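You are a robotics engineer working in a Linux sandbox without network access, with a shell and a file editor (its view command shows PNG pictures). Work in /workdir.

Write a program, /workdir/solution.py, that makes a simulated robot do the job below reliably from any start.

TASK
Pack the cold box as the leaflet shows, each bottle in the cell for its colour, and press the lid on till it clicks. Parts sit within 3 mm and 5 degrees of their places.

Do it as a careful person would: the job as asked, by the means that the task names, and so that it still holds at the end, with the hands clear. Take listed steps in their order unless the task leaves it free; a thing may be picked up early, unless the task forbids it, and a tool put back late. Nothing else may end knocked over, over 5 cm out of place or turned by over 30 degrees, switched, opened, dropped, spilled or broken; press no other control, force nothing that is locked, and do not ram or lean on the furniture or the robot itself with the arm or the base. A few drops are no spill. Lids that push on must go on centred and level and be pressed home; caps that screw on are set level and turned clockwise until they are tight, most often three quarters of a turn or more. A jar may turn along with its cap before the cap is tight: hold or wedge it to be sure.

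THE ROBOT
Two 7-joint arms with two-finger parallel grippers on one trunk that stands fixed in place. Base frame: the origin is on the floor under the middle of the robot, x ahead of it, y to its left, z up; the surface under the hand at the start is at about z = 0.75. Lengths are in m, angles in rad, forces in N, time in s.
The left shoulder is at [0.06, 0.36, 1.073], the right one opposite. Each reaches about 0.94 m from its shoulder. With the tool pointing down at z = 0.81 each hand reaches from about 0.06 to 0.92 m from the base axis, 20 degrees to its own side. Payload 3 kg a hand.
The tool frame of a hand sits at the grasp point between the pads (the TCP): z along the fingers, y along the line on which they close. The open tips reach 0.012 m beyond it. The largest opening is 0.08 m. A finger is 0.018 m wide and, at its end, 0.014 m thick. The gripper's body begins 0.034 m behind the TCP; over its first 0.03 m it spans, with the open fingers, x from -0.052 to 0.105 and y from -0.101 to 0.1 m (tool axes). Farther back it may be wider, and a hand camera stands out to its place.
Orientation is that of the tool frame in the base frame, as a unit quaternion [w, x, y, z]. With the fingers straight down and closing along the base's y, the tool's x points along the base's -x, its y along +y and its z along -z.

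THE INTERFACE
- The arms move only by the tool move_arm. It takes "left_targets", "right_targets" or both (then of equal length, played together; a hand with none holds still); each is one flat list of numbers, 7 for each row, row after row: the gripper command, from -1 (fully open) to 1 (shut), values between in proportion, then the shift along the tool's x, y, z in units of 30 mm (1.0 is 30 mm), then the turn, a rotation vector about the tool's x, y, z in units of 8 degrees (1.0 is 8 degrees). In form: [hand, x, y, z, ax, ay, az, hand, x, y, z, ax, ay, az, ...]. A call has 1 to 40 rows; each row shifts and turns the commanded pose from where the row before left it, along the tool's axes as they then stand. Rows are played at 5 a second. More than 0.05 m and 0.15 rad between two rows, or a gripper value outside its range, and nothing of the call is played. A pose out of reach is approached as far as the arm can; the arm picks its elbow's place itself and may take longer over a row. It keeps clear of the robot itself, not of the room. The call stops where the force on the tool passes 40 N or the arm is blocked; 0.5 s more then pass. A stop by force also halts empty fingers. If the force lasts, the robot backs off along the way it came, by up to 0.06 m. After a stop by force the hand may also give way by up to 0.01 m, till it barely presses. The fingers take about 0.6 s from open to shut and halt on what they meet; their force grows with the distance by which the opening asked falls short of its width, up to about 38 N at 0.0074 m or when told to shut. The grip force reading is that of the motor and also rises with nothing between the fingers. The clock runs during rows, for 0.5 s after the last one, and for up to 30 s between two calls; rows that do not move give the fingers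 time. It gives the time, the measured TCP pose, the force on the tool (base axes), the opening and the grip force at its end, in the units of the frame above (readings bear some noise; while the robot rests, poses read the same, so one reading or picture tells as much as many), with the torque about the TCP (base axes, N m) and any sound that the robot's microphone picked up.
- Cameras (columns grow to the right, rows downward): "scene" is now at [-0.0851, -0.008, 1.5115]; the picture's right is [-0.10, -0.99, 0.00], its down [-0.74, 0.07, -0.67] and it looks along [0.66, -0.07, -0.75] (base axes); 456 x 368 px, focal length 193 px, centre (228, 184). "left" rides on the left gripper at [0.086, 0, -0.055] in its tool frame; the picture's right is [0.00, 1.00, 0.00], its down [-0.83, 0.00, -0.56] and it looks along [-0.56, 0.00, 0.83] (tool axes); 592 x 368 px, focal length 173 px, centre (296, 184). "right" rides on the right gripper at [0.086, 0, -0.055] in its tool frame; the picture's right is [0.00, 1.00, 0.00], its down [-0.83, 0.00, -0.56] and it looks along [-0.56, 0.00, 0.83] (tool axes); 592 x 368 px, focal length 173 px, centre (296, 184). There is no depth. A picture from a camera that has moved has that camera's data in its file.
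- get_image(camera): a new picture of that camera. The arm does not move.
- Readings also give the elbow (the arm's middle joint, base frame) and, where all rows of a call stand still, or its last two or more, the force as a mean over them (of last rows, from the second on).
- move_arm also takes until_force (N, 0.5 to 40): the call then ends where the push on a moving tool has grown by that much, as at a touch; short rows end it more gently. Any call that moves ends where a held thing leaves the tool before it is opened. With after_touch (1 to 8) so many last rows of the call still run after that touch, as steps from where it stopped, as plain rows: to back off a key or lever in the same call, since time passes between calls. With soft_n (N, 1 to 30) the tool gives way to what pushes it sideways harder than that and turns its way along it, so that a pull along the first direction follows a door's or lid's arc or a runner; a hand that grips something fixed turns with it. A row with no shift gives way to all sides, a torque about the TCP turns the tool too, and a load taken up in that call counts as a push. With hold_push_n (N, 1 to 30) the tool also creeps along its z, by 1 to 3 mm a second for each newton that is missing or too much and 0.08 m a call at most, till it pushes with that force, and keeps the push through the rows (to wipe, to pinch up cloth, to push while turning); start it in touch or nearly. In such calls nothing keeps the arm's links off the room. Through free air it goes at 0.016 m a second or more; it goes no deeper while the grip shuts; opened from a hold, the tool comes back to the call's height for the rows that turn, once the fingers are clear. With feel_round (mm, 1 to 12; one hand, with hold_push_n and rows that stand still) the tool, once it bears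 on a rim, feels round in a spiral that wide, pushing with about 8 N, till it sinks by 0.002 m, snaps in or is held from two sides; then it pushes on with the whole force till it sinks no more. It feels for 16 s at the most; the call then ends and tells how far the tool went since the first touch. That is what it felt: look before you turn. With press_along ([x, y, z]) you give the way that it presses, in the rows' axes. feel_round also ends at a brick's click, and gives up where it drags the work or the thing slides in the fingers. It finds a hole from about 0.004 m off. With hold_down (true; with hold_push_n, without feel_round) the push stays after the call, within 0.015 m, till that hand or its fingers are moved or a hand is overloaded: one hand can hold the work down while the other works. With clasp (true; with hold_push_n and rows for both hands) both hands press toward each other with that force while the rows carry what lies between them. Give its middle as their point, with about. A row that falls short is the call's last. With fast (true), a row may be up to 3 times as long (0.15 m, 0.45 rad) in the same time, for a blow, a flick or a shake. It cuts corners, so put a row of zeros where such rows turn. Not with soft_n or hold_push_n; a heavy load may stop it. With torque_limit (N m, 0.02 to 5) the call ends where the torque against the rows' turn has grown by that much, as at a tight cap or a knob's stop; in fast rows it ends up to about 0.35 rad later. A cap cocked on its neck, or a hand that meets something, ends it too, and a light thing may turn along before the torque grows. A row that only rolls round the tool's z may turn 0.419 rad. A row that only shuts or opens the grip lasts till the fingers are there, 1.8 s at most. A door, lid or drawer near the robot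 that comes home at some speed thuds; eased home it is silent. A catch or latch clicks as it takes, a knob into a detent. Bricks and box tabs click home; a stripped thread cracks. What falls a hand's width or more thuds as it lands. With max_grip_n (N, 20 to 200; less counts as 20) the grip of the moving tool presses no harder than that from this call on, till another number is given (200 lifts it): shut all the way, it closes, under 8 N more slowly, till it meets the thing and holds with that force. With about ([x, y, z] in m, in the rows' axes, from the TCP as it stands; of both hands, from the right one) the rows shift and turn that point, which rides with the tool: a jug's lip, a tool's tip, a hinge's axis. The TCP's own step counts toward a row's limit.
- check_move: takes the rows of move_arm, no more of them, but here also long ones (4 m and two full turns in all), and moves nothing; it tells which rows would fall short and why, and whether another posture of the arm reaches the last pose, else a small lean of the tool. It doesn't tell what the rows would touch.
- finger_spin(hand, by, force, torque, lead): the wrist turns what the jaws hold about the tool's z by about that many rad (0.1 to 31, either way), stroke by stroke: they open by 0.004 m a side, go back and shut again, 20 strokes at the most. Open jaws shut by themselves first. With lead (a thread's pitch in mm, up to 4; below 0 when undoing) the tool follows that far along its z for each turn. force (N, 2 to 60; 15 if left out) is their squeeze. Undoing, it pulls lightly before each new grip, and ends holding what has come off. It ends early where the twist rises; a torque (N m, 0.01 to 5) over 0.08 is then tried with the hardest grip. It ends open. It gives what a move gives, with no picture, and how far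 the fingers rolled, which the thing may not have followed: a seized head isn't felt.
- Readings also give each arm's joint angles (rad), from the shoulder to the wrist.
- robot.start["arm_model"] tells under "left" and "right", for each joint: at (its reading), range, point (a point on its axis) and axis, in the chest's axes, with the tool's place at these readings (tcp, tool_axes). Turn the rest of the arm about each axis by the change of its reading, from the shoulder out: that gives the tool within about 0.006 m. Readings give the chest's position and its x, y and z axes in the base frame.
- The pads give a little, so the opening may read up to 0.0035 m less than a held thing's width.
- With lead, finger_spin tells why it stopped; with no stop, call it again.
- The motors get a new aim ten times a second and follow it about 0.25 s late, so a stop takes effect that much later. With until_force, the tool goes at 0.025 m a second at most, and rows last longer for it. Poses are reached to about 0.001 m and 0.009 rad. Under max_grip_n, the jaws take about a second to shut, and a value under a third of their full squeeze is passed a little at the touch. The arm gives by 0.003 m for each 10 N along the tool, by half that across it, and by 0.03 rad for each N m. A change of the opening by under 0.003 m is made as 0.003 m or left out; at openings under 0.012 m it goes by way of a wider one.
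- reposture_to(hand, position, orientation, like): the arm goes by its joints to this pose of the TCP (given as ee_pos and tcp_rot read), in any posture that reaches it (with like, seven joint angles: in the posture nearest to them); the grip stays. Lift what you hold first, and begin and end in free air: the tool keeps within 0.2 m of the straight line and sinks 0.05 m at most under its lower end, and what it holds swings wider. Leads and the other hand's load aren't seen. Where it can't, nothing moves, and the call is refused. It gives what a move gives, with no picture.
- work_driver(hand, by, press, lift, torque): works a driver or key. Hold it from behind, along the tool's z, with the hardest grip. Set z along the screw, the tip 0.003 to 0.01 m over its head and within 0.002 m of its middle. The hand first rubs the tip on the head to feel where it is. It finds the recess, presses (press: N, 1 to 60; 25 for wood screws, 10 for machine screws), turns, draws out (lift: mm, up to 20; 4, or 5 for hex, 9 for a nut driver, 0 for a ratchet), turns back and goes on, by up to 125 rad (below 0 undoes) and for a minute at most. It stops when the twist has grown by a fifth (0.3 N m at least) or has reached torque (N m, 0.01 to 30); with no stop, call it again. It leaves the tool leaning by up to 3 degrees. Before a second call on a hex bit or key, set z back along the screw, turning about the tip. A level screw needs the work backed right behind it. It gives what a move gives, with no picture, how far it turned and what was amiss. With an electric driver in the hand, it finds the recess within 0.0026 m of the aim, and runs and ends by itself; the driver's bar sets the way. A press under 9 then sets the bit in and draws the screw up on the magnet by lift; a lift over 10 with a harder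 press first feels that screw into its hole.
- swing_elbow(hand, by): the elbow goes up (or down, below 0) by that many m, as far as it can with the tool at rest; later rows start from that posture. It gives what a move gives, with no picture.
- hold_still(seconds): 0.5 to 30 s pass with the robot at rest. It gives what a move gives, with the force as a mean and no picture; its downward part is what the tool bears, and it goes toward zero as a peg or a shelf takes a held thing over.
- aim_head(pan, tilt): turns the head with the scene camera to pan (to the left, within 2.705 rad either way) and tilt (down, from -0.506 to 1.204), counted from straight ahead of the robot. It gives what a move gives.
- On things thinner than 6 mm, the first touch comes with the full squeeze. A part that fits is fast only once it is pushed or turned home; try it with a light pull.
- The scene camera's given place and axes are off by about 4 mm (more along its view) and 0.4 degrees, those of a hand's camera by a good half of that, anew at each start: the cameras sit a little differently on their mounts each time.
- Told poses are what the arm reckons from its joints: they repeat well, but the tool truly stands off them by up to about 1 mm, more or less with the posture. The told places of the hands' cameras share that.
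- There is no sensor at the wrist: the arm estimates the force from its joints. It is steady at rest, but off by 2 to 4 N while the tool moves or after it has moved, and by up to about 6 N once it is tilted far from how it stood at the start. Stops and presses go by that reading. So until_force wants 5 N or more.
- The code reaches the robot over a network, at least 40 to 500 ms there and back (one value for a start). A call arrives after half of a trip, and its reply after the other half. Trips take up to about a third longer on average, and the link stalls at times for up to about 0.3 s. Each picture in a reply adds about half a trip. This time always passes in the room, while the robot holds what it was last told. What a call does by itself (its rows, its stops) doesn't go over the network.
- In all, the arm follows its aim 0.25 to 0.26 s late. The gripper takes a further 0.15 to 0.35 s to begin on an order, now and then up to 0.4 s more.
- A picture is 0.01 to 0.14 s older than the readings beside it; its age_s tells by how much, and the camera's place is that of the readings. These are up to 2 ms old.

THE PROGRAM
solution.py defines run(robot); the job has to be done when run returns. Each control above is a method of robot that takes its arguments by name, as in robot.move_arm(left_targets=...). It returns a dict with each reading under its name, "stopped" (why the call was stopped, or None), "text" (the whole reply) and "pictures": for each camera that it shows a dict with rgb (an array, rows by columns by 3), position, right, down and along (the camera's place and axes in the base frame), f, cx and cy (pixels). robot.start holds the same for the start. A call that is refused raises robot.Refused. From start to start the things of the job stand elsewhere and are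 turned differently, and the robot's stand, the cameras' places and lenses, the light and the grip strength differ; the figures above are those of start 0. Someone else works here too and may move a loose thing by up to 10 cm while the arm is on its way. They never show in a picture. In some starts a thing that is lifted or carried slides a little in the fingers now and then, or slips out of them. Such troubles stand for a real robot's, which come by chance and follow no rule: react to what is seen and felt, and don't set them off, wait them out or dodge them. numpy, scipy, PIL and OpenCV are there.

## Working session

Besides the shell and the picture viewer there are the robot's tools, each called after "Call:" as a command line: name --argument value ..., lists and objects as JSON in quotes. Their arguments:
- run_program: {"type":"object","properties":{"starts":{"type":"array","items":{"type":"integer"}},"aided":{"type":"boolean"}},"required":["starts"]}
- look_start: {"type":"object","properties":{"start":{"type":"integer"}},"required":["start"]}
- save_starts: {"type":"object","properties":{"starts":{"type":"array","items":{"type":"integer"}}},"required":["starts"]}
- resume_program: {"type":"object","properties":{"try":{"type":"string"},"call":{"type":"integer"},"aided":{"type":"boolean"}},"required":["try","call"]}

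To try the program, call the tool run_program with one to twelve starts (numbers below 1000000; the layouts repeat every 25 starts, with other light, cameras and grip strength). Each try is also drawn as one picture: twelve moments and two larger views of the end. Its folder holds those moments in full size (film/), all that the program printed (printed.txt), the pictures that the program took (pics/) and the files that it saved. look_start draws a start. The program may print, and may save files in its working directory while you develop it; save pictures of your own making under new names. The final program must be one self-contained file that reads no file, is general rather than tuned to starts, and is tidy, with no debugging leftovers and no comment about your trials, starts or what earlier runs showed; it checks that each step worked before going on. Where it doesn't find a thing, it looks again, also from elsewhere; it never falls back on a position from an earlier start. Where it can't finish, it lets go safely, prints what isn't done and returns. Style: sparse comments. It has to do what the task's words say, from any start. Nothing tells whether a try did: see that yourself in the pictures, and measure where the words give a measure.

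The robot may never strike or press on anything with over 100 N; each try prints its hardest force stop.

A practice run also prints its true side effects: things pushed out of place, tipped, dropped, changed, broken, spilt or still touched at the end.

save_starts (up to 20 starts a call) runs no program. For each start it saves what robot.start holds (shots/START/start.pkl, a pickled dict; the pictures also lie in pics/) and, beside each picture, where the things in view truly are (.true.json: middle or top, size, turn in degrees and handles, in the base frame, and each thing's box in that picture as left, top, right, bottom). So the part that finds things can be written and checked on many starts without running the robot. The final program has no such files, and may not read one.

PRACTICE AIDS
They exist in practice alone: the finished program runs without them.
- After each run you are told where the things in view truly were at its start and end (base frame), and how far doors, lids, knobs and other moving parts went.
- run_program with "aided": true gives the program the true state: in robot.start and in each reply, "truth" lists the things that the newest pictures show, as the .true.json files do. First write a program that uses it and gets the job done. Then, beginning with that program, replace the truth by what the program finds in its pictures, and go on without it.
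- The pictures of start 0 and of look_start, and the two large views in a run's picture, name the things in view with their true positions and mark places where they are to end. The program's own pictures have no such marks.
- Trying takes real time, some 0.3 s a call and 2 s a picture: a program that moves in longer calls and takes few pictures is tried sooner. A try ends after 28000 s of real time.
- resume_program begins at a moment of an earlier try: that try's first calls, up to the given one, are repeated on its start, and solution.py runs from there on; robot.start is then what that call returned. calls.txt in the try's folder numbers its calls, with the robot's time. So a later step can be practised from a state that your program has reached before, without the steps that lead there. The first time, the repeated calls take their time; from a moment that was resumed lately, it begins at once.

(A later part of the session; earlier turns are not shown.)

```bash
cd /workdir/dev; cat p6_bench.py p7_hand.py
```

```text
# ---------------------------------------------------------------- the workplace

# Places on the board to look at: x, y, distance, heading and slant.
BOTTLE_SIGHTS = [(0.2, -0.06, 0.3, 1.1, 0.3), (0.3, 0, 0.38, 1.57, 0.6), (0.42, -0.05, 0.3, 2.4, 0.35),
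                 (0.3, 0.07, 0.28, 1.57, 0.1)]
FURTHER_SIGHTS = [[(0.5, 0, 0.3, 1.57, 0.2), (0.35, -0.15, 0.28, 2.6, 0.1), (0.1, -0.1, 0.3, 2.6, 0.3)],
                  [(-0.1, -0.1, 0.32, 1.57, 0.3), (-0.3, -0.05, 0.32, 2.6, 0.4), (-0.25, 0, 0.35, 1.57, 0.6)]]
LID_SIGHTS = [[(-0.31, -0.06, 0.3, 1.7, 0.45), (-0.31, -0.06, 0.28, 2.8, 0.45)],
              [(-0.25, -0.06, 0.4, 2.2, 0.7), (-0.25, -0.06, 0.4, 1.4, 0.4)],
              [(0.3, -0.05, 0.4, 1.57, 0.4), (0.2, -0.05, 0.4, 2.4, 0.4)]]


class Bench:
    """What the robot knows of the things in front of it, and how it moves and looks among them."""

    def __init__(self, robot):
        self.robot = robot
        self.arms = [Arm(robot, side) for side in ('left', 'right')]
        self.head = Camera('scene')
        self.things = []
        self.box = self.board = self.backdrop = self.leaflet = None

    def others(self, *left_out):
        return [t for t in self.things if t not in left_out]

    def place_of(self, x, y, z=0.0, yaw=0.0):
        return self.board.at @ flat(x, y, z, yaw)

    def nearest_arm(self, point):
        return min(self.arms, key=lambda arm: abs(np.linalg.norm((point - arm.shoulder)[:2]) - 0.5))

    def route(self, arm, goal):
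        points = hand_points(arm.width)
        if arm.load:
            points = np.vstack([points, carry(arm.hold, arm.load.shape.hull)])
        return find_route(arm, arm.aim, goal, points, self.others(arm.load))

    def follow(self, arm, stops):
        """Travels along a route, with the other arm out of the way."""
        for other in self.arms:
            if other is not arm and not other.parked:
                self.park(other)
        arm.parked = False
        stopped = arm.move(*stops)
        if stopped or arm.short_of(stops[-1]):
            if stopped in (None, 'out of reach', 'fell short'):
                arm.shunned.append(stops[-1])
            raise Trouble(f'the {arm.side} hand did not get through ({stopped or "out of reach"})')

    def travel(self, arm, goal):
        stops = self.route(arm, goal)
        if stops is None:
            arm.shunned.append(goal)
            raise Trouble(f'no free way for the {arm.side} hand')
        self.follow(arm, stops)

    def park(self, arm):
        for way, out in ((PARKED, 0.38), (PARKED + 0.15, 0.42), (PARKED, 0.44), (PARKED, 0.38)):
            way *= arm.sign
            home = pose(arm.shoulder + (out * np.cos(way), out * np.sin(way), 0), tool_axes(way))
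            stops = self.route(arm, home)
            if stops and not arm.move(*stops):
                arm.parked = True
                return
            arm.move(shifted(arm.aim, 0.03 * unit(home[:3, 3] - arm.aim[:3, 3]) + 0.02 * UP), until_force=10)
        raise Trouble(f'the {arm.side} hand does not get out of the way')

    def snap(self, arm):
        view = View(self.robot.get_image(camera=arm.side)['pictures'][arm.side], arm.camera, arm.opening)
        dev_keep(view)  #DEV
        return view

    def look(self, arm, point, distance, heading, slant):
        """A list with a view of the point, or an empty one where the arm has no way to look there."""
        points, tried = hand_points(arm.width), 0
        for T in viewpoints(arm, point, distance, heading, slant):
            if clearance([T], points, self.things) > 0.035 and arm_clearance(arm, [T], self.things) > 0.035:
                stops, tried = self.route(arm, T), tried + 1
                if stops:
                    self.follow(arm, stops)
                    return [self.snap(arm)]
                if tried > 6:
                    break
        return []

    def look_round(self, arm, sights):
        """Views of places on the board, each given as x, y, distance, heading and slant."""
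        return [view for x, y, distance, heading, slant in sights for view in
                self.look(arm, self.place_of(x, y, 0.04)[:3, 3], distance, yaw_of(self.board.at) + heading, slant)]

    def start_views(self):
        pictures = self.robot.start['pictures']
        return [View(pictures['scene'], self.head)] + [View(pictures[a.side], a.camera, a.opening) for a in self.arms]

    def locate_board(self):
        views = self.start_views()
        for pan in (0.0, 0.5, -0.5, 1.0, None):
            (score, guess), *_ = find_board(views, TABLE)
            fit = Fit(SHAPES['box'], guess, (0.012, 0.012, 0.001, 0, 0, 0.025), views)
            dev('board', score, fit.match)  #DEV
            if score > 1.2:
                self.box, self.board, self.backdrop = (Thing(k, fit.at) for k in ('box', 'board', 'backdrop'))
                self.things = [self.box, self.board, self.backdrop]
                return
            if pan is not None:
                for arm in self.arms:
                    if not arm.parked:
                        self.park(arm)
                self.robot.aim_head(pan=pan, tilt=0.75)
                views.append(View(self.robot.get_image(camera='scene')['pictures']['scene'], self.head))
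        raise Trouble('the box is not in sight')

    def get_ready(self, arm):
        """Calibrates the arm's camera on the box, unless that is done. Returns the views that it took."""
        views = []
        middle = self.box.middle()
        for sights in (((-0.8, 0.24, 0.5), (0, 0.34, 0.5), (0.8, 0.24, 0.5)), ((0.4, 0.3, 0.3), (-0.4, 0.3, 0.7))):
            if arm.camera.known:
                break
            for aside, distance, slant in sights:
                views += self.look(arm, middle, distance, arm.bearing(middle) + aside, slant)
            if len(views) > 1:
                fit = calibrate(self.box, views, self.others(self.box))
                arm.camera.known = fit.match > 0.6
                if arm.camera.known:
                    self.box.at = fit.at
        if not arm.camera.known:
            raise Trouble(f'the {arm.side} camera does not make out the box')
        return views

    def survey(self):
        """Finds everything, and returns the leaflet's cells for the bottles."""
        self.locate_board()
        unseen = Thing('leaflet', self.place_of(0.35, 0.18))
        self.things.append(unseen)
        arm = self.nearest_arm(self.place_of(0.3, 0)[:3, 3])
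        views = self.get_ready(arm)
        self.board.at = self.backdrop.at = self.box.at
        self.things += [Thing(kind, self.place_of(x, y, 0, yaw)) for kind, x, y, yaw in HOLDERS]
        views += self.look_round(arm, BOTTLE_SIGHTS)
        self.things.remove(unseen)
        cells = self.study_leaflet(arm, views)
        self.seek_bottles([colour for *_, colour in cells], views)
        self.seek_lid()
        return cells

    def study_leaflet(self, arm, views):
        for distance, aside in ((0.2, 0), (0.17, 0.3), (0.25, -0.3)):
            fit = find_leaflet(self.board, views, self.others(self.leaflet))
            self.leaflet = self.leaflet or Thing('leaflet', fit.at)
            self.leaflet.at, self.things = fit.at, self.others(self.leaflet) + [self.leaflet]
            steps = carry(fit.at @ SLANT, (0, -0.02, 0))
            for view in self.look(arm, steps, distance, yaw_of(fit.at) + np.pi / 2 + aside, 0.85):
                views.append(view)
                self.leaflet.at = Fit(self.leaflet.shape, fit.at, (0.004, 0.004, 0.003, 0.02, 0.003, 0.02), views[-4:],
                                      self.others(self.leaflet)).at
                cells = read_leaflet(self.leaflet, view)
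                if cells:
                    return cells
        raise Trouble('the leaflet cannot be read')

    def loose(self, name):
        return [t for t in self.things if name in (t.name, t.kind) and not t.packed]

    def seek_bottles(self, wanted, views=()):
        """Finds the loose bottles, looking from more places while one of the wanted colours is missing."""
        views = list(views)
        for sights in ([] if views else BOTTLE_SIGHTS, *FURTHER_SIGHTS):
            if sights:
                arm = self.nearest_arm(self.place_of(*sights[0][:2])[:3, 3])
                views += self.get_ready(arm) + self.look_round(arm, sights)
            self.things = self.others(*self.loose('bottle'))
            self.things += find_bottles(self.board, views, self.things, wanted)
            if len(self.loose('bottle')) == len(wanted):
                return

    def seek_lid(self):
        for sights in LID_SIGHTS:
            arm = self.nearest_arm(self.place_of(*sights[0][:2])[:3, 3])
            self.get_ready(arm)
            views = self.look_round(arm, sights)
            self.things = self.others(*self.loose('lid'))
            fit = find_lid(self.board, views, self.things)
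            if fit and fit.match > 0.6:
                dev('lid', fit.match, carry(inv(self.board.at), fit.at[:3, 3]) * 1e3, np.degrees(yaw_of(inv(self.board.at) @ fit.at)))  #DEV
                self.things.append(Thing('lid', fit.at))
                return


# ---------------------------------------------------------------- handling

class Fitting:
    """How a part goes in: the heights over its place where it gets tight, how far to sway it there,
    and the height under which it can't fall over any more."""

    def __init__(self, spots, sway, guided):
        self.spots, self.sway, self.guided = spots, np.array(sway), guided


FITTINGS = {'long divider': Fitting((0.044,), (0.0013, 0.001), 0.037),
            'short divider': Fitting((0.068, 0.055, 0.028), (0.0013, 0.0007), 0.023),
            'ice pack': Fitting((0.067, 0.043), (0.0012, 0.0012), 0.02),
            'logger': Fitting((0.044,), (0.0012, 0.0012), 0.02),
            'bottle': Fitting((0.066,), (0.0012, 0.0012), 0.015),
            'lid': Fitting((0.018, 0.010), (0.002, 0.002), 0.0065)}
CLICK_FORCE = 35


def descent(T, depth, step):
    return [raised(T, -d) for d in np.linspace(0, depth, int(np.ceil(depth / step)) + 1)[1:]]


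def threading(start, end, spots, sway):
    """Legs of offsets from a part's place that lead it down from start to end, swaying at the tight spots."""
    def straight(high, low, step):
        return [(0, 0, h) for h in np.linspace(high, low, int(np.ceil(max(0, high - low) / step)) + 1)[1:]]

    legs = []
    for spot in (s for s in spots if start > s > end):
        depths = np.linspace(-0.0008, 0.005, 31)
        sizes = np.interp(depths, (0, 0.0012, 0.004, 0.005), (0, 1, 1, 0))[:, None]
        waves = sizes * sway * np.sin(2 * np.pi * np.arange(len(depths))[:, None] / (13, 7.5))
        legs += [straight(start, spot + 0.001, 0.003), list(np.c_[waves, spot - depths])]
        start = spot - depths[-1]
    slow = min(start, end + 0.008)
    return legs + [straight(start, slow, 0.004) + straight(slow, end, 0.0016)]


def clearly_better(fit, than):
    return fit.merit > than.merit + 0.08 * than.count + 3


class Handler(Bench):
    """Picks things up, carries them and puts them down."""

    def side_view(self, arm, thing, slant):
        headings = yaw_of(thing.at) + np.array([0.5, -0.5]) * np.pi
        heading = headings[np.cos(headings - arm.bearing(thing.middle())).argmax()]
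        return self.look(arm, thing.middle(), 0.17 if 'divider' in thing.kind else 0.22, heading, slant)

    def refit(self, thing, views):
        """Measures a resting thing anew; it has to be about where it was thought to be."""
        others = self.others(thing)
        if thing.kind == 'bottle':
            fit, far = (fit_bottle(thing.at, self.board, views, others, spread) for spread in (0.002, 0.008))
        else:
            spread = (0.003, 0.003, 0.001, 0.01, 0.01, 0.02) if thing.kind == 'lid' else (0.002, 0.0015, 0.0007, 0.02, 0.01, 0.012)
            fit, far = (Fit(thing.shape, thing.at, k * np.array(spread), views, others) for k in (1, 4))
        dev('refit', thing.name, np.array(fit.matches) * 100, fit.count, fit.moved * 1e3, fit.merit, far.merit, shows_colour(views[-1], thing, fit.at, others))  #DEV
        fit = far if clearly_better(far, fit) else fit
        if fit.matches[-1] < 0.55 or shows_colour(views[-1], thing, fit.at, others) < 0.4:
            raise Trouble(f'the {thing.name} is not where it was')
        thing.at = fit.at

    def pick(self, plan):
        arm, thing, grips = plan.arm, plan.thing, GRIPS[plan.thing.kind]
        self.get_ready(arm)
        arm.width = grips.width + 2 * grips.gape
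        loaded = np.vstack([hand_points(grips.width), carry(inv(plan.style), thing.shape.hull)])
        if not find_route(arm, raised(plan.grasp(), 0.05), raised(plan.target @ plan.style, 0.085), loaded, self.others(thing)):
            arm.shunned += [plan.grasp(), plan.target @ plan.style]
            raise Trouble(f'no free way for the {thing.name}')
        views = [] if isinstance(thing.shape, Round) else self.side_view(arm, thing, 0.7)
        for _ in range(2):
            before = plan.grasp()
            self.travel(arm, raised(before, HOVER))
            self.refit(thing, views + [self.snap(arm)])
            plan.face(before)
            grasp = plan.grasp()
            if np.linalg.norm(grasp[:3, 3] - before[:3, 3]) < 0.01:
                break
        if clearance([grasp], hand_points(arm.width), self.things) < 0:
            raise Trouble(f'no room for the fingers at the {thing.name}')
        arm.move(raised(grasp, HOVER - 0.008))
        stopped = arm.play(descent(arm.aim, HOVER - 0.008, 0.005), until_force=8)
        if stopped or arm.short_of(grasp, 0.004):
            arm.shunned.append(grasp)
            arm.move(raised(arm.at, HOVER))
            raise Trouble(f'the fingers did not get down to the {thing.name}')
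        thing.at = thing.at @ plan.spin
        arm.jaws(0)
        local = inv(thing.at) @ arm.at
        arm.hold = plan.hold = inv(pose(local[:3, 3] * (1, 0, 1), tool_axes(0, np.arctan2(local[0, 2], -local[2, 2]))))
        dev('shut', arm.opening * 1e3, arm.reply[arm.side + '_finger_force'], local[:3, 3] * 1e3)  #DEV
        arm.load, arm.origin = thing, thing.at
        if not grips.holds(arm.opening):
            raise Trouble(f'the fingers missed the {thing.name}')
        stopped = arm.play([raised(arm.aim, h) for h in (0.005, 0.015, 0.03, 0.05)])
        if stopped or not grips.holds(arm.opening):
            raise Trouble(f'the {thing.name} did not come up')

    def gauge(self, plan):
        """Measures how the load sits in the fingers. Returns the view."""
        arm, thing, grips = plan.arm, plan.thing, GRIPS[plan.thing.kind]
        for _ in range(4):
            if thing.kind == 'lid' and grips.least < arm.opening < grips.width - 0.002:
                arm.rest()
        if not grips.holds(arm.opening):
            raise Trouble(f'the {thing.name} has left the fingers')
        view = self.snap(arm)
        fit, far = (Fit(thing.shape, view.tool @ plan.hold, (shift, 0.0007, shift, 0.005, pitch, 0.005),
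                        [view], self.others(thing), jitter=0, pivot=inv(plan.hold)[:3, 3])
                    for shift, pitch in (grips.settling, (0.004, 0.08) if any(grips.settling) else (0, 0)))
        dev('gauge', fit.match, fit.count, fit.moved * 1e3, fit.merit, 'far', far.merit, far.moved * 1e3, arm.opening * 1e3)  #DEV
        if clearly_better(far, fit) and far.match > 0.5:
            fit, plan.hold = far, inv(view.tool) @ far.at
        arm.hold = inv(view.tool) @ fit.at if fit.match > 0.5 else plan.hold
        thing.at = view.tool @ arm.hold
        return view

    def refit_box(self, views):
        """Measures the box as this posture of the arm sees it."""
        spread = (0.0015, 0.0015, 0.001, 0.003, 0.003, 0.005)
        fit = Fit(self.box.shape, self.board.at, spread, views, self.others(self.box), jitter=0)
        if fit.match > 0.5 and fit.count > 80:
            self.box.at = fit.at

    def let_go(self, arm, at, room=LET_GO):
        thing = arm.load
        arm.jaws(max(0.012, GRIPS[thing.kind].width + 2 * room))
        arm.load, thing.at = None, at
        arm.play([raised(arm.aim, h) for h in (0.006, 0.015, 0.03, HOVER)])

    def set_down(self, arm, place):
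        """Lowers the load onto a place till it touches, and lets go."""
        self.travel(arm, raised(place, 0.03) @ inv(arm.hold))
        arm.play(descent(arm.aim, 0.04, 0.002), until_force=6)
        height = (arm.at @ arm.hold)[2, 3] - place[2, 3]
        dev('set', height * 1e3, arm.force)  #DEV
        if height > 0.009:
            arm.move(raised(arm.aim, 0.04))
            raise Trouble(f'something is in the way of the {arm.load.name}')
        self.let_go(arm, place, 0.006)

    def free_hand(self, arm):
        """After a mishap: puts the load back where it came from, or opens the empty fingers."""
        arm.rest()
        if GRIPS[arm.load.kind].holds(arm.opening):
            self.snap(arm); dev_tru(self, arm.load, inv(self.box.at) @ arm.at @ arm.hold)  #DEV
            self.set_down(arm, arm.origin)
        else:
            arm.move(raised(arm.aim, 0.02), until_force=10)
            self.let_go(arm, arm.origin, GRIPS[arm.load.kind].gape)

    def insert(self, plan, cell):
        """Puts the load into its cell, given in the box frame."""
        arm, thing, fitting = plan.arm, plan.thing, FITTINGS[plan.thing.kind]
        is_lid, aside = thing.kind == 'lid', 0.0

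        def tool(x, y, height):
            return self.box.at @ cell @ pose((x + aside, y, height)) @ inv(arm.hold)

        def measure():
            view = self.gauge(plan)
            if not is_lid:
                self.refit_box([view])

        def offset():
            return inv(self.box.at @ cell) @ arm.at @ arm.hold

        top, end = fitting.spots[0] + 0.006, plan.drop or -0.002
        spots = () if thing.kind == 'bottle' else fitting.spots
        self.travel(arm, tool(0, 0, top + 0.008))
        measure()
        for attempt, wider in enumerate((1, -1.3, 1.8, -2.4, 3, -1)):
            arm.move(tool(0, 0, top))
            measure()
            dev_tru(self, thing, cell)  #DEV
            arm.move(tool(0, 0, top))
            for leg in threading(top, end, spots, (np.sign(wider) if is_lid else wider) * fitting.sway):
                if arm.play([tool(*step) for step in leg], until_force=6):
                    break
            if not GRIPS[thing.kind].holds(arm.opening):
                break
            height = offset()[2, 3]
            dev('down', offset()[:3, 3] * 1e3, arm.force, arm.reply['stopped'] is not None)  #DEV
            if is_lid:
                self.gauge(plan)
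                slope = offset()[2, 0]
                dev('slope', slope * 1e3, offset()[:3, 3] * 1e3); dev_tru(self, thing, cell)  #DEV
                if height < fitting.guided and abs(slope) < 0.012 and self.press_home(arm):
                    break
                aside += 0.002 * np.clip(slope / 0.012, -1, 1)
            elif height < (fitting.guided if attempt > 1 or 'divider' in thing.kind else plan.drop + 0.004):
                break
            else:
                self.snap(arm); dev_tru(self, thing, cell)  #DEV
                spots = (height + 0.001, *(s for s in fitting.spots if s < height - 0.005))
                top = height + 0.006
        else:
            arm.move(tool(0, 0, fitting.spots[0] + 0.02))
            raise Trouble(f'the {thing.name} does not go in')
        self.let_go(arm, self.box.at @ cell)

    def press_home(self, arm):
        """Presses down firmly, and tells whether it clicked."""
        arm.heard = ''
        arm.play(descent(arm.aim, 0.03, 0.001), until_force=CLICK_FORCE)
        dev('press', arm.force, arm.heard)  #DEV
        return 'snap' in arm.heard or 'click' in arm.heard

    def inspect(self, plan):
        """How far the highest end of a part that was put in stands over its place."""
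        arm, thing = plan.arm, plan.thing
        views = [self.snap(arm)]
        if 'divider' in thing.kind or thing.kind == 'lid':
            views += self.side_view(arm, thing, 0.5 if 'divider' in thing.kind else 1.0)
        fit = Fit(thing.shape, thing.at, (0.001, 0.001, 0.008, 0.02, 0.04, 0.01), views, self.others(thing))
        dev('check', thing.name, fit.match, fit.count, fit.moved * 1e3, fit.doubt * 1e3, shows_colour(views[0], thing, fit.at, self.others(thing))); dev_tru(self, thing, inv(self.box.at) @ thing.at)  #DEV
        if fit.match < 0.4:
            raise Trouble(f'the {thing.name} is not seen in its place')
        ends = np.array([(s * thing.shape.hull[:, 0].max(), 0, 0) for s in (1, -1)])
        return (carry(inv(thing.at) @ fit.at, ends)[:, 2] - 2 * np.hypot(fit.doubt[2], ends[0, 0] * fit.doubt[4])).max(), fit.at

    def push_down(self, plan, force):
        """Presses on a part in its place with shut fingertips."""
        arm, thing = plan.arm, plan.thing
        tips = pose((plan.style[0, 3], 0.006, thing.shape.height + 0.012), plan.style[:3, :3])
        arm.width = 0
        self.travel(arm, raised(thing.at @ tips, 0.04))
        arm.play(descent(arm.aim, 0.044 + 0.0004 * force, 0.0015), until_force=force)
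        arm.move(raised(arm.at, 0.04))
```

```bash
cd /workdir/dev; cat p8_job.py devhead.py lab.py lg.sh build.sh e8.py
```

```text
# ---------------------------------------------------------------- the job

STEPS = ([('long divider', flat(0, 0, FLOOR))]
         + [('short divider', flat(side * SLOT_X, 0, FLOOR, np.pi / 2)) for side in (-1, 1)]
         + [('ice pack', flat(side * POCKET_X, 0, FLOOR, np.pi / 2)) for side in (-1, 1)]
         + [('logger', flat(*HOLE, FLOOR))])
LAST_STEP = ('lid', flat(0, 0, SHOULDER))
TRIES = 7


class Packer(Handler):
    """Takes the leaflet's steps in turn, and tries again where one goes wrong."""

    def __init__(self, robot):
        super().__init__(robot)
        self.to_do = [*STEPS, ('bottles', None), LAST_STEP]

    def easiest(self, things, targets, limit=np.inf):
        plan = None
        for thing in things if targets else []:
            plan = plan_carry(thing, targets, self.arms, self.things, plan.cost if plan else limit) or plan
        return plan

    def free_places(self, thing):
        """Places on the board where a bottle or the lid may be stood, the near and roomy ones first."""
        yaws = [0] if thing.kind == 'bottle' else np.arange(12) * np.pi / 12
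        around = [t for t in self.others(thing) if t is not self.board]
        places = []
        for (x, y), yaw in itertools.product(patch(-0.35, 0.35, -0.16, 0.05, 0.035), yaws):
            T = self.place_of(x, y, 0, yaw)
            points = carry(T, thing.shape.hull)
            room = min(gap(points, around), 4 * gap(points[points[:, 2] < T[2, 3] + 0.001] + 0.012 * UP, [self.board]) - 0.005)
            if room > 0.012:
                places.append((np.linalg.norm(T[:3, 3] - thing.at[:3, 3]) - 20 * min(room, 0.035), T))
        return [T for _, T in sorted(places, key=lambda p: p[0])]

    def stopover(self, things, target):
        """A plan that brings one of the things to a free place from which it can go on to the target."""
        plans = []
        for thing in things:
            stops, others = [], self.others(thing)
            for T in self.free_places(thing):
                crowded = any(np.linalg.norm(untwist(inv(S) @ T) * (1, 1, 1, 0, 0, 0.15)) < 0.07 for S, _ in stops)
                if not crowded and len(stops) < (10 if thing.kind == 'bottle' else 40):
                    there = Thing(thing.kind, T)
                    onward = plan_carry(there, [(target, 0)], self.arms, others + [there])
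                    stops.append((T, onward.cost + 2 * np.linalg.norm(T[:3, 3] - thing.at[:3, 3]) if onward else np.inf))
            plans.append(self.easiest([thing], [stop for stop in stops if stop[1] < np.inf]))
        return min(filter(None, plans), key=lambda p: p.cost, default=None)

    def bring_within_reach(self, name, target):
        """Rearranges things until there is a good grip that takes such a part to the target; returns that plan."""
        for _ in range(6):
            things = self.loose(name)
            if not things:
                raise Trouble(f'the {name} is not in sight')
            plan = self.easiest(things, [(target, 0)])
            if things[0].kind not in ('bottle', 'lid') or plan and (plan.cost < 2.5 or plan.thing.restood):
                break
            move = self.stopover([t for t in things if not t.restood or not plan], target)
            if plan and not (move and move.cost < plan.cost + 1.5):
                break
            if move is None and name == 'lid':
                self.draw_nearer(things[0])
                continue
            move = move or self.clear_neighbour(things)
            if move is None:
                break
            dev_plan('STAGE', move, self)  #DEV
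            self.pick(move)
            self.travel(move.arm, raised(move.target, 0.04) @ inv(move.arm.hold))
            self.gauge(move)
            self.set_down(move.arm, move.target)
            move.thing.restood = True
        if plan is None:
            raise Trouble(f'no grip on the {name}')
        return plan

    def clear_neighbour(self, things):
        """A plan that takes a bottle away from beside one of the things."""
        def distance(bottle):
            return min(np.linalg.norm(bottle.middle() - thing.middle()) for thing in things)

        for bottle in sorted((b for b in self.loose('bottle') if b not in things and distance(b) < 0.13), key=distance):
            places = [T for T in self.free_places(bottle) if distance(Thing('bottle', T)) > 0.13]
            plan = self.easiest([bottle], [(T, 0) for T in places[:24:3]])
            if plan:
                return plan
        return None

    def draw_nearer(self, lid):
        """Slides a lid that lies out of reach toward the robot, with the fingertips on its top."""
        arm = min(self.arms, key=lambda a: np.linalg.norm(lid.middle() - a.shoulder))
        self.get_ready(arm)
        arm.width = 0
        self.refit(lid, self.side_view(arm, lid, 0.7))
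        spots = carry(lid.at, np.insert(patch(-0.09, 0.09, -0.04, 0.04), 2, LID_BODY, axis=1))
        touches = [pose(spot, tool_axes(arm.bearing(spot), lean)) @ pose((-0.009, 0, -0.012))
                   for spot in spots for lean in (0.3, 0.45, 0.6)]
        options = []
        for T, awkward in zip(touches, arm.solve(touches)[1]):
            if (awkward < np.inf and clearance([raised(T, 0.008)], hand_points(0), self.things) > 0.007
                    and clearance([T], PALM, self.things) > 0.008):
                options += [(cost + 0.01 * awkward, T, slide) for cost, slide in self.slides(lid, arm, T[:3, 3])]
        if not options:
            raise Trouble('the lid is out of reach')
        _, touch, slide = min(options, key=lambda o: o[0])
        dev('DRAW', carry(inv(lid.at), touch[:3, 3]) * 1e3, np.degrees(np.arccos(-touch[2, 2])), slide @ self.board.at[:3, :3] * 1e3)  #DEV
        self.travel(arm, raised(touch, 0.025))
        arm.play(descent(arm.aim, 0.032, 0.002), until_force=6)
        dev('touch', (arm.at[:3, 3] - touch[:3, 3]) * 1e3, arm.force)  #DEV
        arm.play([arm.aim] * 5 + arm.between(arm.aim, shifted(arm.aim, slide), 0.003), hold_push_n=9,
                 press_along=[float(v) for v in -arm.aim[2, :3]])
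        dev('drawn', (arm.at[:3, 3] - touch[:3, 3]) * 1e3, arm.force); self.snap(arm)  #DEV
        arm.aim = arm.at
        arm.move(raised(arm.aim, 0.05))
        self.seek_lid()

    def slides(self, lid, arm, spot):
        """The shifts that a finger at this spot can give the lid without tipping it, each with its cost."""
        around, lever = self.others(lid, self.board), spot - lid.at[:3, 3]
        rim = carry(lid.at, lid.shape.hull[lid.shape.hull[:, 2] == 0])
        for aside in np.radians(np.arange(-75, 76, 15)):
            way = turn([0, 0, arm.bearing(spot) + aside]) @ (-1, 0, 0)
            bearing = (spot + 0.04 * way) * (1, 1, 0) + (0, 0, lid.at[2, 3] + 0.01)
            for length in (0.02, 0.04, 0.06) if gap(bearing[None], [lid]) < 0 else ():
                slide = length * way
                if gap(rim + slide, around) < 0.012 or support(self.board, np.array([bearing, lid.at[:3, 3] + 0.04 * way]) + slide).any():
                    break
                yield np.linalg.norm(lid.at[:3, 3] + slide - arm.shoulder) + 0.4 * abs(np.cross(lever, way)[2]), slide

    def pack(self, name, cell):
        plan = self.bring_within_reach(name, self.box.at @ cell)
        cell = inv(self.box.at) @ plan.target
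        dev_plan('PLAN', plan, self)  #DEV
        if name == 'lid':
            self.get_ready(plan.arm)
            self.refit_box(self.side_view(plan.arm, self.box, 0.7))
        self.pick(plan)
        self.insert(plan, cell)
        for force in (CLICK_FORCE if name == 'lid' else 8, None):
            proud, seen_at = self.inspect(plan)
            if proud < (0.002 if 'divider' in name or name == 'lid' else 0.006):
                plan.thing.packed = True
                return
            if force:
                self.push_down(plan, force)
        plan.thing.at = seen_at
        raise Trouble(f'the {name} stands {1000 * proud:.0f} mm too high')

    def recover(self, name):
        """Frees the hands, and looks anew for what may lie elsewhere by now."""
        for arm in self.arms:
            if arm.load:
                self.free_hand(arm)
        if 'bottle' in name:
            self.seek_bottles([step.split()[0] for step, _ in self.to_do if 'bottle' in step])
        elif name == 'lid' and not any(lid.at[2, 3] > TABLE + RIB for lid in self.loose('lid')):
            self.seek_lid()

    def work(self):
        bottles = [(f'{colour} bottle', flat(column * CELL_X, row * CELL_Y, FLOOR)) for column, row, colour in self.survey()]
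        self.to_do = [*STEPS, *bottles, LAST_STEP]
        failures = 0
        while self.to_do:
            name, cell = self.to_do[0]
            try:
                if failures:
                    self.recover(name)
                self.pack(name, cell)
                self.to_do, failures = self.to_do[1:], 0
            except Trouble as trouble:
                dev('TROUBLE', trouble)  #DEV
                failures += 1
                if failures == TRIES:
                    raise
                print(f'Trying again: {trouble}.')

    def withdraw(self, arm):
        """Leaves the hand empty and clear of everything."""
        try:
            if arm.load:
                self.free_hand(arm)
            if not arm.parked:
                self.park(arm)
        except (Trouble, self.robot.Refused):
            if arm.load:
                arm.play(descent(arm.aim, 0.3, 0.005), until_force=6)
                self.let_go(arm, arm.at @ arm.hold)
            arm.move(raised(arm.aim, 0.05), until_force=10)


def run(robot):
    packer = Packer(robot)
    robot.bench = packer  #DEV
    try:
        packer.work()
        print('The box is packed and shut.')
        dev('DONE')  #DEV
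    except (Trouble, robot.Refused) as trouble:
        print(f'Stopped: {trouble}. Not done: {", ".join(name for name, _ in packer.to_do)}.')
        dev('FAILED', trouble)  #DEV
    for arm in sorted(packer.arms, key=lambda arm: arm.load is None):
        packer.withdraw(arm)

# ---- development only
import pickle as _pk, time as _tm
_kept = []
_robot = []
def _fmt(v):
    if isinstance(v, (float, np.floating)): return '%.3g' % v
    if isinstance(v, np.ndarray): return '[' + ' '.join('%.1f' % x if abs(x) < 1000 else '%.0f' % x for x in v.ravel()) + ']'
    return str(v)
def dev(*a):
    t = max([getattr(r, 'clock', 0) for r in _robot] + [0])
    with open('log.txt', 'a') as f: f.write('%5.1f #%d v%d ' % (t, _robot[0].n if _robot else 0, len(_kept) - 1) + ' '.join(_fmt(v) for v in a) + '\n')
def dev_keep(view):
    r = _robot[0].last_pic
    p = r['pictures'][view.camera.name]
    _pk.dump(dict(picture=p, name=view.camera.name, opening=view.opening, truth=r.get('truth'), mount=view.camera.mount, gains=view.camera.gains,
                  things=[(t.kind, t.at, t.colour, t.packed) for t in _robot[0].bench.things] if _robot[0].bench else []), open('v%03d.pkl' % len(_kept), 'wb'))
    _kept.append(1)
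class Rec:
    def __init__(s, r): s.r = r; s.start = r.start; s.Refused = r.Refused; s.clock = 0; s.n = 0; s.bench = None; s.keys = set(); _robot.append(s)
    def __getattr__(s, k):
        f = getattr(s.r, k)
        def g(**kw):
            out = f(**kw); s.n += 1
            s.clock = out.get('clock', s.clock)
            if k == 'get_image': s.last_pic = out
            if out.get('stopped') and 'as much as was asked' not in out['stopped']: dev('STOP', out['stopped'][:200])
            for key in out:
                if key not in s.start and key not in s.keys and 'stopped in' not in key and 'mean force' not in key: s.keys.add(key); dev('KEY', key, str(out[key])[:200])
                if 'sound' in key or 'heard' in key: dev('SOUND', key, out[key])
            return out
        return g
def restore(b, run, k):
    import glob
    d = glob.glob('/workdir/runs/' + run)[0]
    for j in range(k + 1):
        p = _pk.load(open(d + '/v%03d.pkl' % j, 'rb'))
        for a in b.arms:
            if a.side == p['name']: a.camera.mount, a.camera.gains, a.camera.known = p['mount'], p['gains'], True
    b.things = []
    for kind, at, c, packed in p['things']:
        t = Thing(kind, at, c); t.packed = packed; b.things.append(t)
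        if kind in ('box', 'board', 'backdrop', 'leaflet'): setattr(b, kind, t)
    for a in b.arms:
        a.parked = a.side != p['name']
        if not a.parked: a.width = p['opening']
def tru(b, name, frame=None):
    T = _robot[0].last_pic.get('truth') or []
    T = T['things'] if isinstance(T, dict) else T
    for t in T:
        if name in t['name']: dev('TRUTH', t['name'], carry(inv(b.box.at if frame is None else frame), t['centre']) * 1e3, t['size'], t['yaw'], t['tilt'], t['foot_top_z'])
def dev_off(arm, goal, off):
    d = goal[:3, 3] - arm.shoulder; r = unit(d * (1, 1, 0)); F = np.array([r, np.cross(UP, r), UP]) @ goal[:3, :3]
    with open('off.txt', 'a') as f: f.write('%s %d %d %.3f %.3f ' % (arm.side[0], _robot[0].n, arm.samples, np.hypot(*d[:2]), goal[2, 3]) + ' '.join('%.2f' % (v * 1e3) for v in np.r_[F @ off[:3], F @ off[3:]]) + '\n')
def dev_tru(b, thing, cell):
    T = _robot[0].last_pic.get('truth') or []
    T = T['things'] if isinstance(T, dict) else T
    box = [t for t in T if t['name'] == 'cold box']
    B = flat(*box[0]['centre'][:2], 0.759, np.radians(box[0]['yaw'])) if box else b.box.at
    c = [(carry(inv(B @ cell), t['centre']) - (0, 0, t['size'][2] / 2), t) for t in T if thing.kind.split()[0] in t['name'] and t['name'] != 'cold box']
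    if c:
        p, t = min(c, key=lambda o: np.linalg.norm(o[0][:2]))
        dev('   true', p * 1e3, 'tilt', t['tilt'], 'span %.0f' % ((t['foot_top_z'][1] - t['foot_top_z'][0] - t['size'][2]) * 1e3), 'boxerr', untwist(inv(B) @ b.box.at) * 1e3)
def dev_plan(tag, plan, b):
    dev(tag, plan.thing.name, plan.arm.side, plan.style[:3, 3] * 1e3, 'lean', np.degrees(np.arctan2(plan.style[0, 2], -plan.style[2, 2])), 'skew', np.degrees(yaw_of(plan.spin)), 'drop', plan.drop, 'cost', plan.cost, 'from', carry(inv(b.board.at), plan.thing.at[:3, 3]) * 1e3, 'tilt', np.degrees(tilt_of(plan.thing.at)), 'to', carry(inv(b.board.at), plan.target[:3, 3]) * 1e3)
_run = run
def run(robot):
    import traceback
    try:
        _run(Rec(robot))
    except Exception:
        dev('CRASH', traceback.format_exc()[-700:])
"""dev: load the parts into one namespace"""
import glob,pickle,json,sys,time
for f in sorted(glob.glob('/workdir/dev/p[0-9]_*.py')): exec(compile(open(f).read(),f,'exec'))
from meas import tile
def truth(i):
    t={}
    for c in ['scene','right','left']:
        for x in json.load(open(f'/workdir/shots/{i%25}/pics/000_{c}.true.json'))['things']: t[(x['name'],tuple(x['centre']))]=x
    return list(t.values())
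def true_box(i):
    T=truth(i); b=[x for x in T if x['name']=='cold box']
    if b: return flat(*b[0]['centre'][:2],.759,np.radians(b[0]['yaw']))
    b=[x for x in T if x['name']=='long divider'][0]; return flat(*b['centre'][:2],.759,np.radians(b['yaw']))@pose((.03,.124,0))
def overlay(view,things,others=(),s=3,crop=True):
    im=cv2.resize(np.clip(view.rgb[...,::-1],0,255).astype(np.uint8),None,fx=s,fy=s,interpolation=cv2.INTER_CUBIC); allp=[]
    for t in things:
        _,px,_=visible_edges(view,view.eye,t.shape,t.at,[o for o in others if o is not t and o.kind!='backdrop']); allp.append(px)
        for a in px: cv2.circle(im,(int(a[0]*s),int(a[1]*s)),1,(0,0,255) if t.colour not in('pink','orange') else (255,255,0),-1)
    allp=np.vstack(allp) if allp else []
    if crop and len(allp):
        lo=np.maximum((allp.min(0)-12)*s,0).astype(int); hi=((allp.max(0)+12)*s).astype(int); im=im[lo[1]:hi[1],lo[0]:hi[0]]
    return im[::-1,::-1] if view.opening is not None else im

class FakeRobot:
    def __init__(s,i): s.start=pickle.load(open(f'/workdir/shots/{i}/start.pkl','rb'))
def true_things(i,T=None,B=None):
    B=true_box(i) if B is None else B; out=[Thing('box',B),Thing('board',B),Thing('backdrop',B)]
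    for x in (T or truth(i)):
        n=x['name']; c=np.array(x['centre']); y=np.radians(x.get('yaw',0)); t=np.radians(x.get('tilt',0))
        if 'bottle' in n:
            R=np.eye(3)
            if t>.1:
                d=yaw_of(B)+np.pi/2
                R=turn([0,0,d])@turn([0,t,0])
            out.append(Thing('bottle',pose(c-R[:,2]*.046,R),n.split()[0]))
        elif 'lid' in n: out.append(Thing('lid',flat(c[0],c[1],c[2]-.036,y)))
        elif 'leaflet' in n: out.append(Thing('leaflet',flat(c[0],c[1],.75,yaw_of(B))))
    for n,x,y,yaw in HOLDERS: out.append(Thing(n,B@flat(x,y,0,yaw)))
    return out

np.set_printoptions(suppress=True,linewidth=200)
def dev(*a):
    if VERB: print('   ',*[('%.3g'%v if isinstance(v,(float,np.floating)) else v.round(1) if isinstance(v,np.ndarray) else v) for v in a])
VERB=True
def load_run(run,ks=None,calibrated=False):
    d=glob.glob('/workdir/runs/'+run)[0]; cams={n:Camera(n) for n in('left','right','scene')}; V=[]
    for f in ([d+'/v%03d.pkl'%k for k in ks] if ks is not None else sorted(glob.glob(d+'/v*.pkl'))):
        p=pickle.load(open(f,'rb')); v=View(p['picture'],cams[p['name']],p['opening']); v.truth=p['truth']; V.append(v)
        v.things=[]
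        for k,at,c,pk in p['things']: t=Thing(k,at,c); t.packed=pk; v.things.append(t)
        if calibrated: v.camera.mount=p['mount']; v.camera.gains=p['gains']; v.camera.known=True
    return V
def bench(run,k,cls=None):
    v=load_run(run,[k],True)[0]; b=(cls or Packer)(FakeRobot(int(run.split('start')[1])%25)); b.things=v.things
    for t in b.things:
        if t.kind in('box','board','backdrop','leaflet'): setattr(b,t.kind,t)
    a=[a for a in b.arms if a.side==v.camera.name][0]; a.aim=a.at=v.tool; a.width=v.opening
    return b,a,v
def dev_plan(tag,p,b):
    print(tag,p.thing.name,p.arm.side,(p.style[:3,3]*1e3).round(),'lean %.0f cost %.1f'%(np.degrees(np.arctan2(p.style[0,2],-p.style[2,2])),p.cost),(carry(inv(b.board.at),p.target[:3,3])*1e3).round())
#!/bin/bash
# lg.sh RUN PATTERN [FROM]
for d in /workdir/runs/$1; do echo "== $(basename $d)"; sed -n "/${3:-PLAN}/,\$p" $d/log.txt | grep -E "$2" | cut -c1-${W:-150}; done
#!/bin/bash
# build.sh [extra files]: development build; build.sh final: tidy build
cd /workdir/dev
if [ "$1" = final ]; then cat p[0-9]_*.py | grep -v '#DEV$' | sed -e :a -e '/^\n*$/{$d;N;ba' -e '}' > ../solution.py; else cat p[0-9]_*.py devhead.py "$@" > ../solution.py; fi
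python -m py_compile ../solution.py && rm -rf ../__pycache__; wc -l ../solution.py

def _work(self):
    restore(self,'016_start31',13)
    arm=self.arms[0]; arm.width=0; arm.aim=arm.at
    lid=self.loose('lid')[0]
    def where():
        self.snap(arm)
        T=_robot[0].last_pic['truth']; T=T['things'] if isinstance(T,dict) else T
        t=[t for t in T if 'lid' in t['name']][0]
        lid.at=flat(*t['centre'][:2],.759,np.radians(t['yaw'])); return np.r_[carry(inv(self.board.at),t['centre'])*1e3,t['yaw'],t['tilt']]
    a=where()
    for k,(lean,force,off,way) in enumerate(((.55,8,(.03,-.04),(0,-1)),(.55,8,(.03,-.04),(-1,0)),(.3,8,(.035,-.03),(.7,-.7)),(.3,12,(.035,-.03),(-.7,.7)),(.7,8,(.03,0),(.7,-.7)),(.55,12,(0,-.07),(0,1)),(.55,12,(.03,0),(0,-1)),(.55,5,(.03,0),(-1,0)),(.45,16,(.03,0),(.7,-.7)))):
        b=arm.bearing(lid.middle())
        spot=lid.at[:3,3]+LID_BODY*UP+self.board.at[:3,:3]@(*off,0)
        touch=pose(spot,tool_axes(b,lean))@pose((-0.009,0,-0.012))
        c=clearance([raised(touch,.005)],hand_points(arm.width),self.things)
        try: self.travel(arm,raised(touch,.025))
        except Trouble as e: dev(e); continue
        arm.play(descent(arm.aim,0.032,0.002),until_force=6); f0=arm.force
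        slide=.03*self.board.at[:3,:3]@(*way,0)
        arm.play([arm.aim]*5+[shifted(arm.aim,slide*t) for t in np.linspace(.1,1,10)],hold_push_n=force,press_along=list(-arm.aim[2,:3])); f2=arm.force; m=where()
        d=(arm.at[:3,3]-touch[:3,3])@self.board.at[:3,:3]*1e3
        arm.aim=arm.at
        arm.move(raised(arm.aim,.05)); b=where()
        dev('X',lean,force,'clear',c*1e3,f0,f2,'finger',d,'during',m-a,'after',b-a); a=b
Packer.work=_work
```

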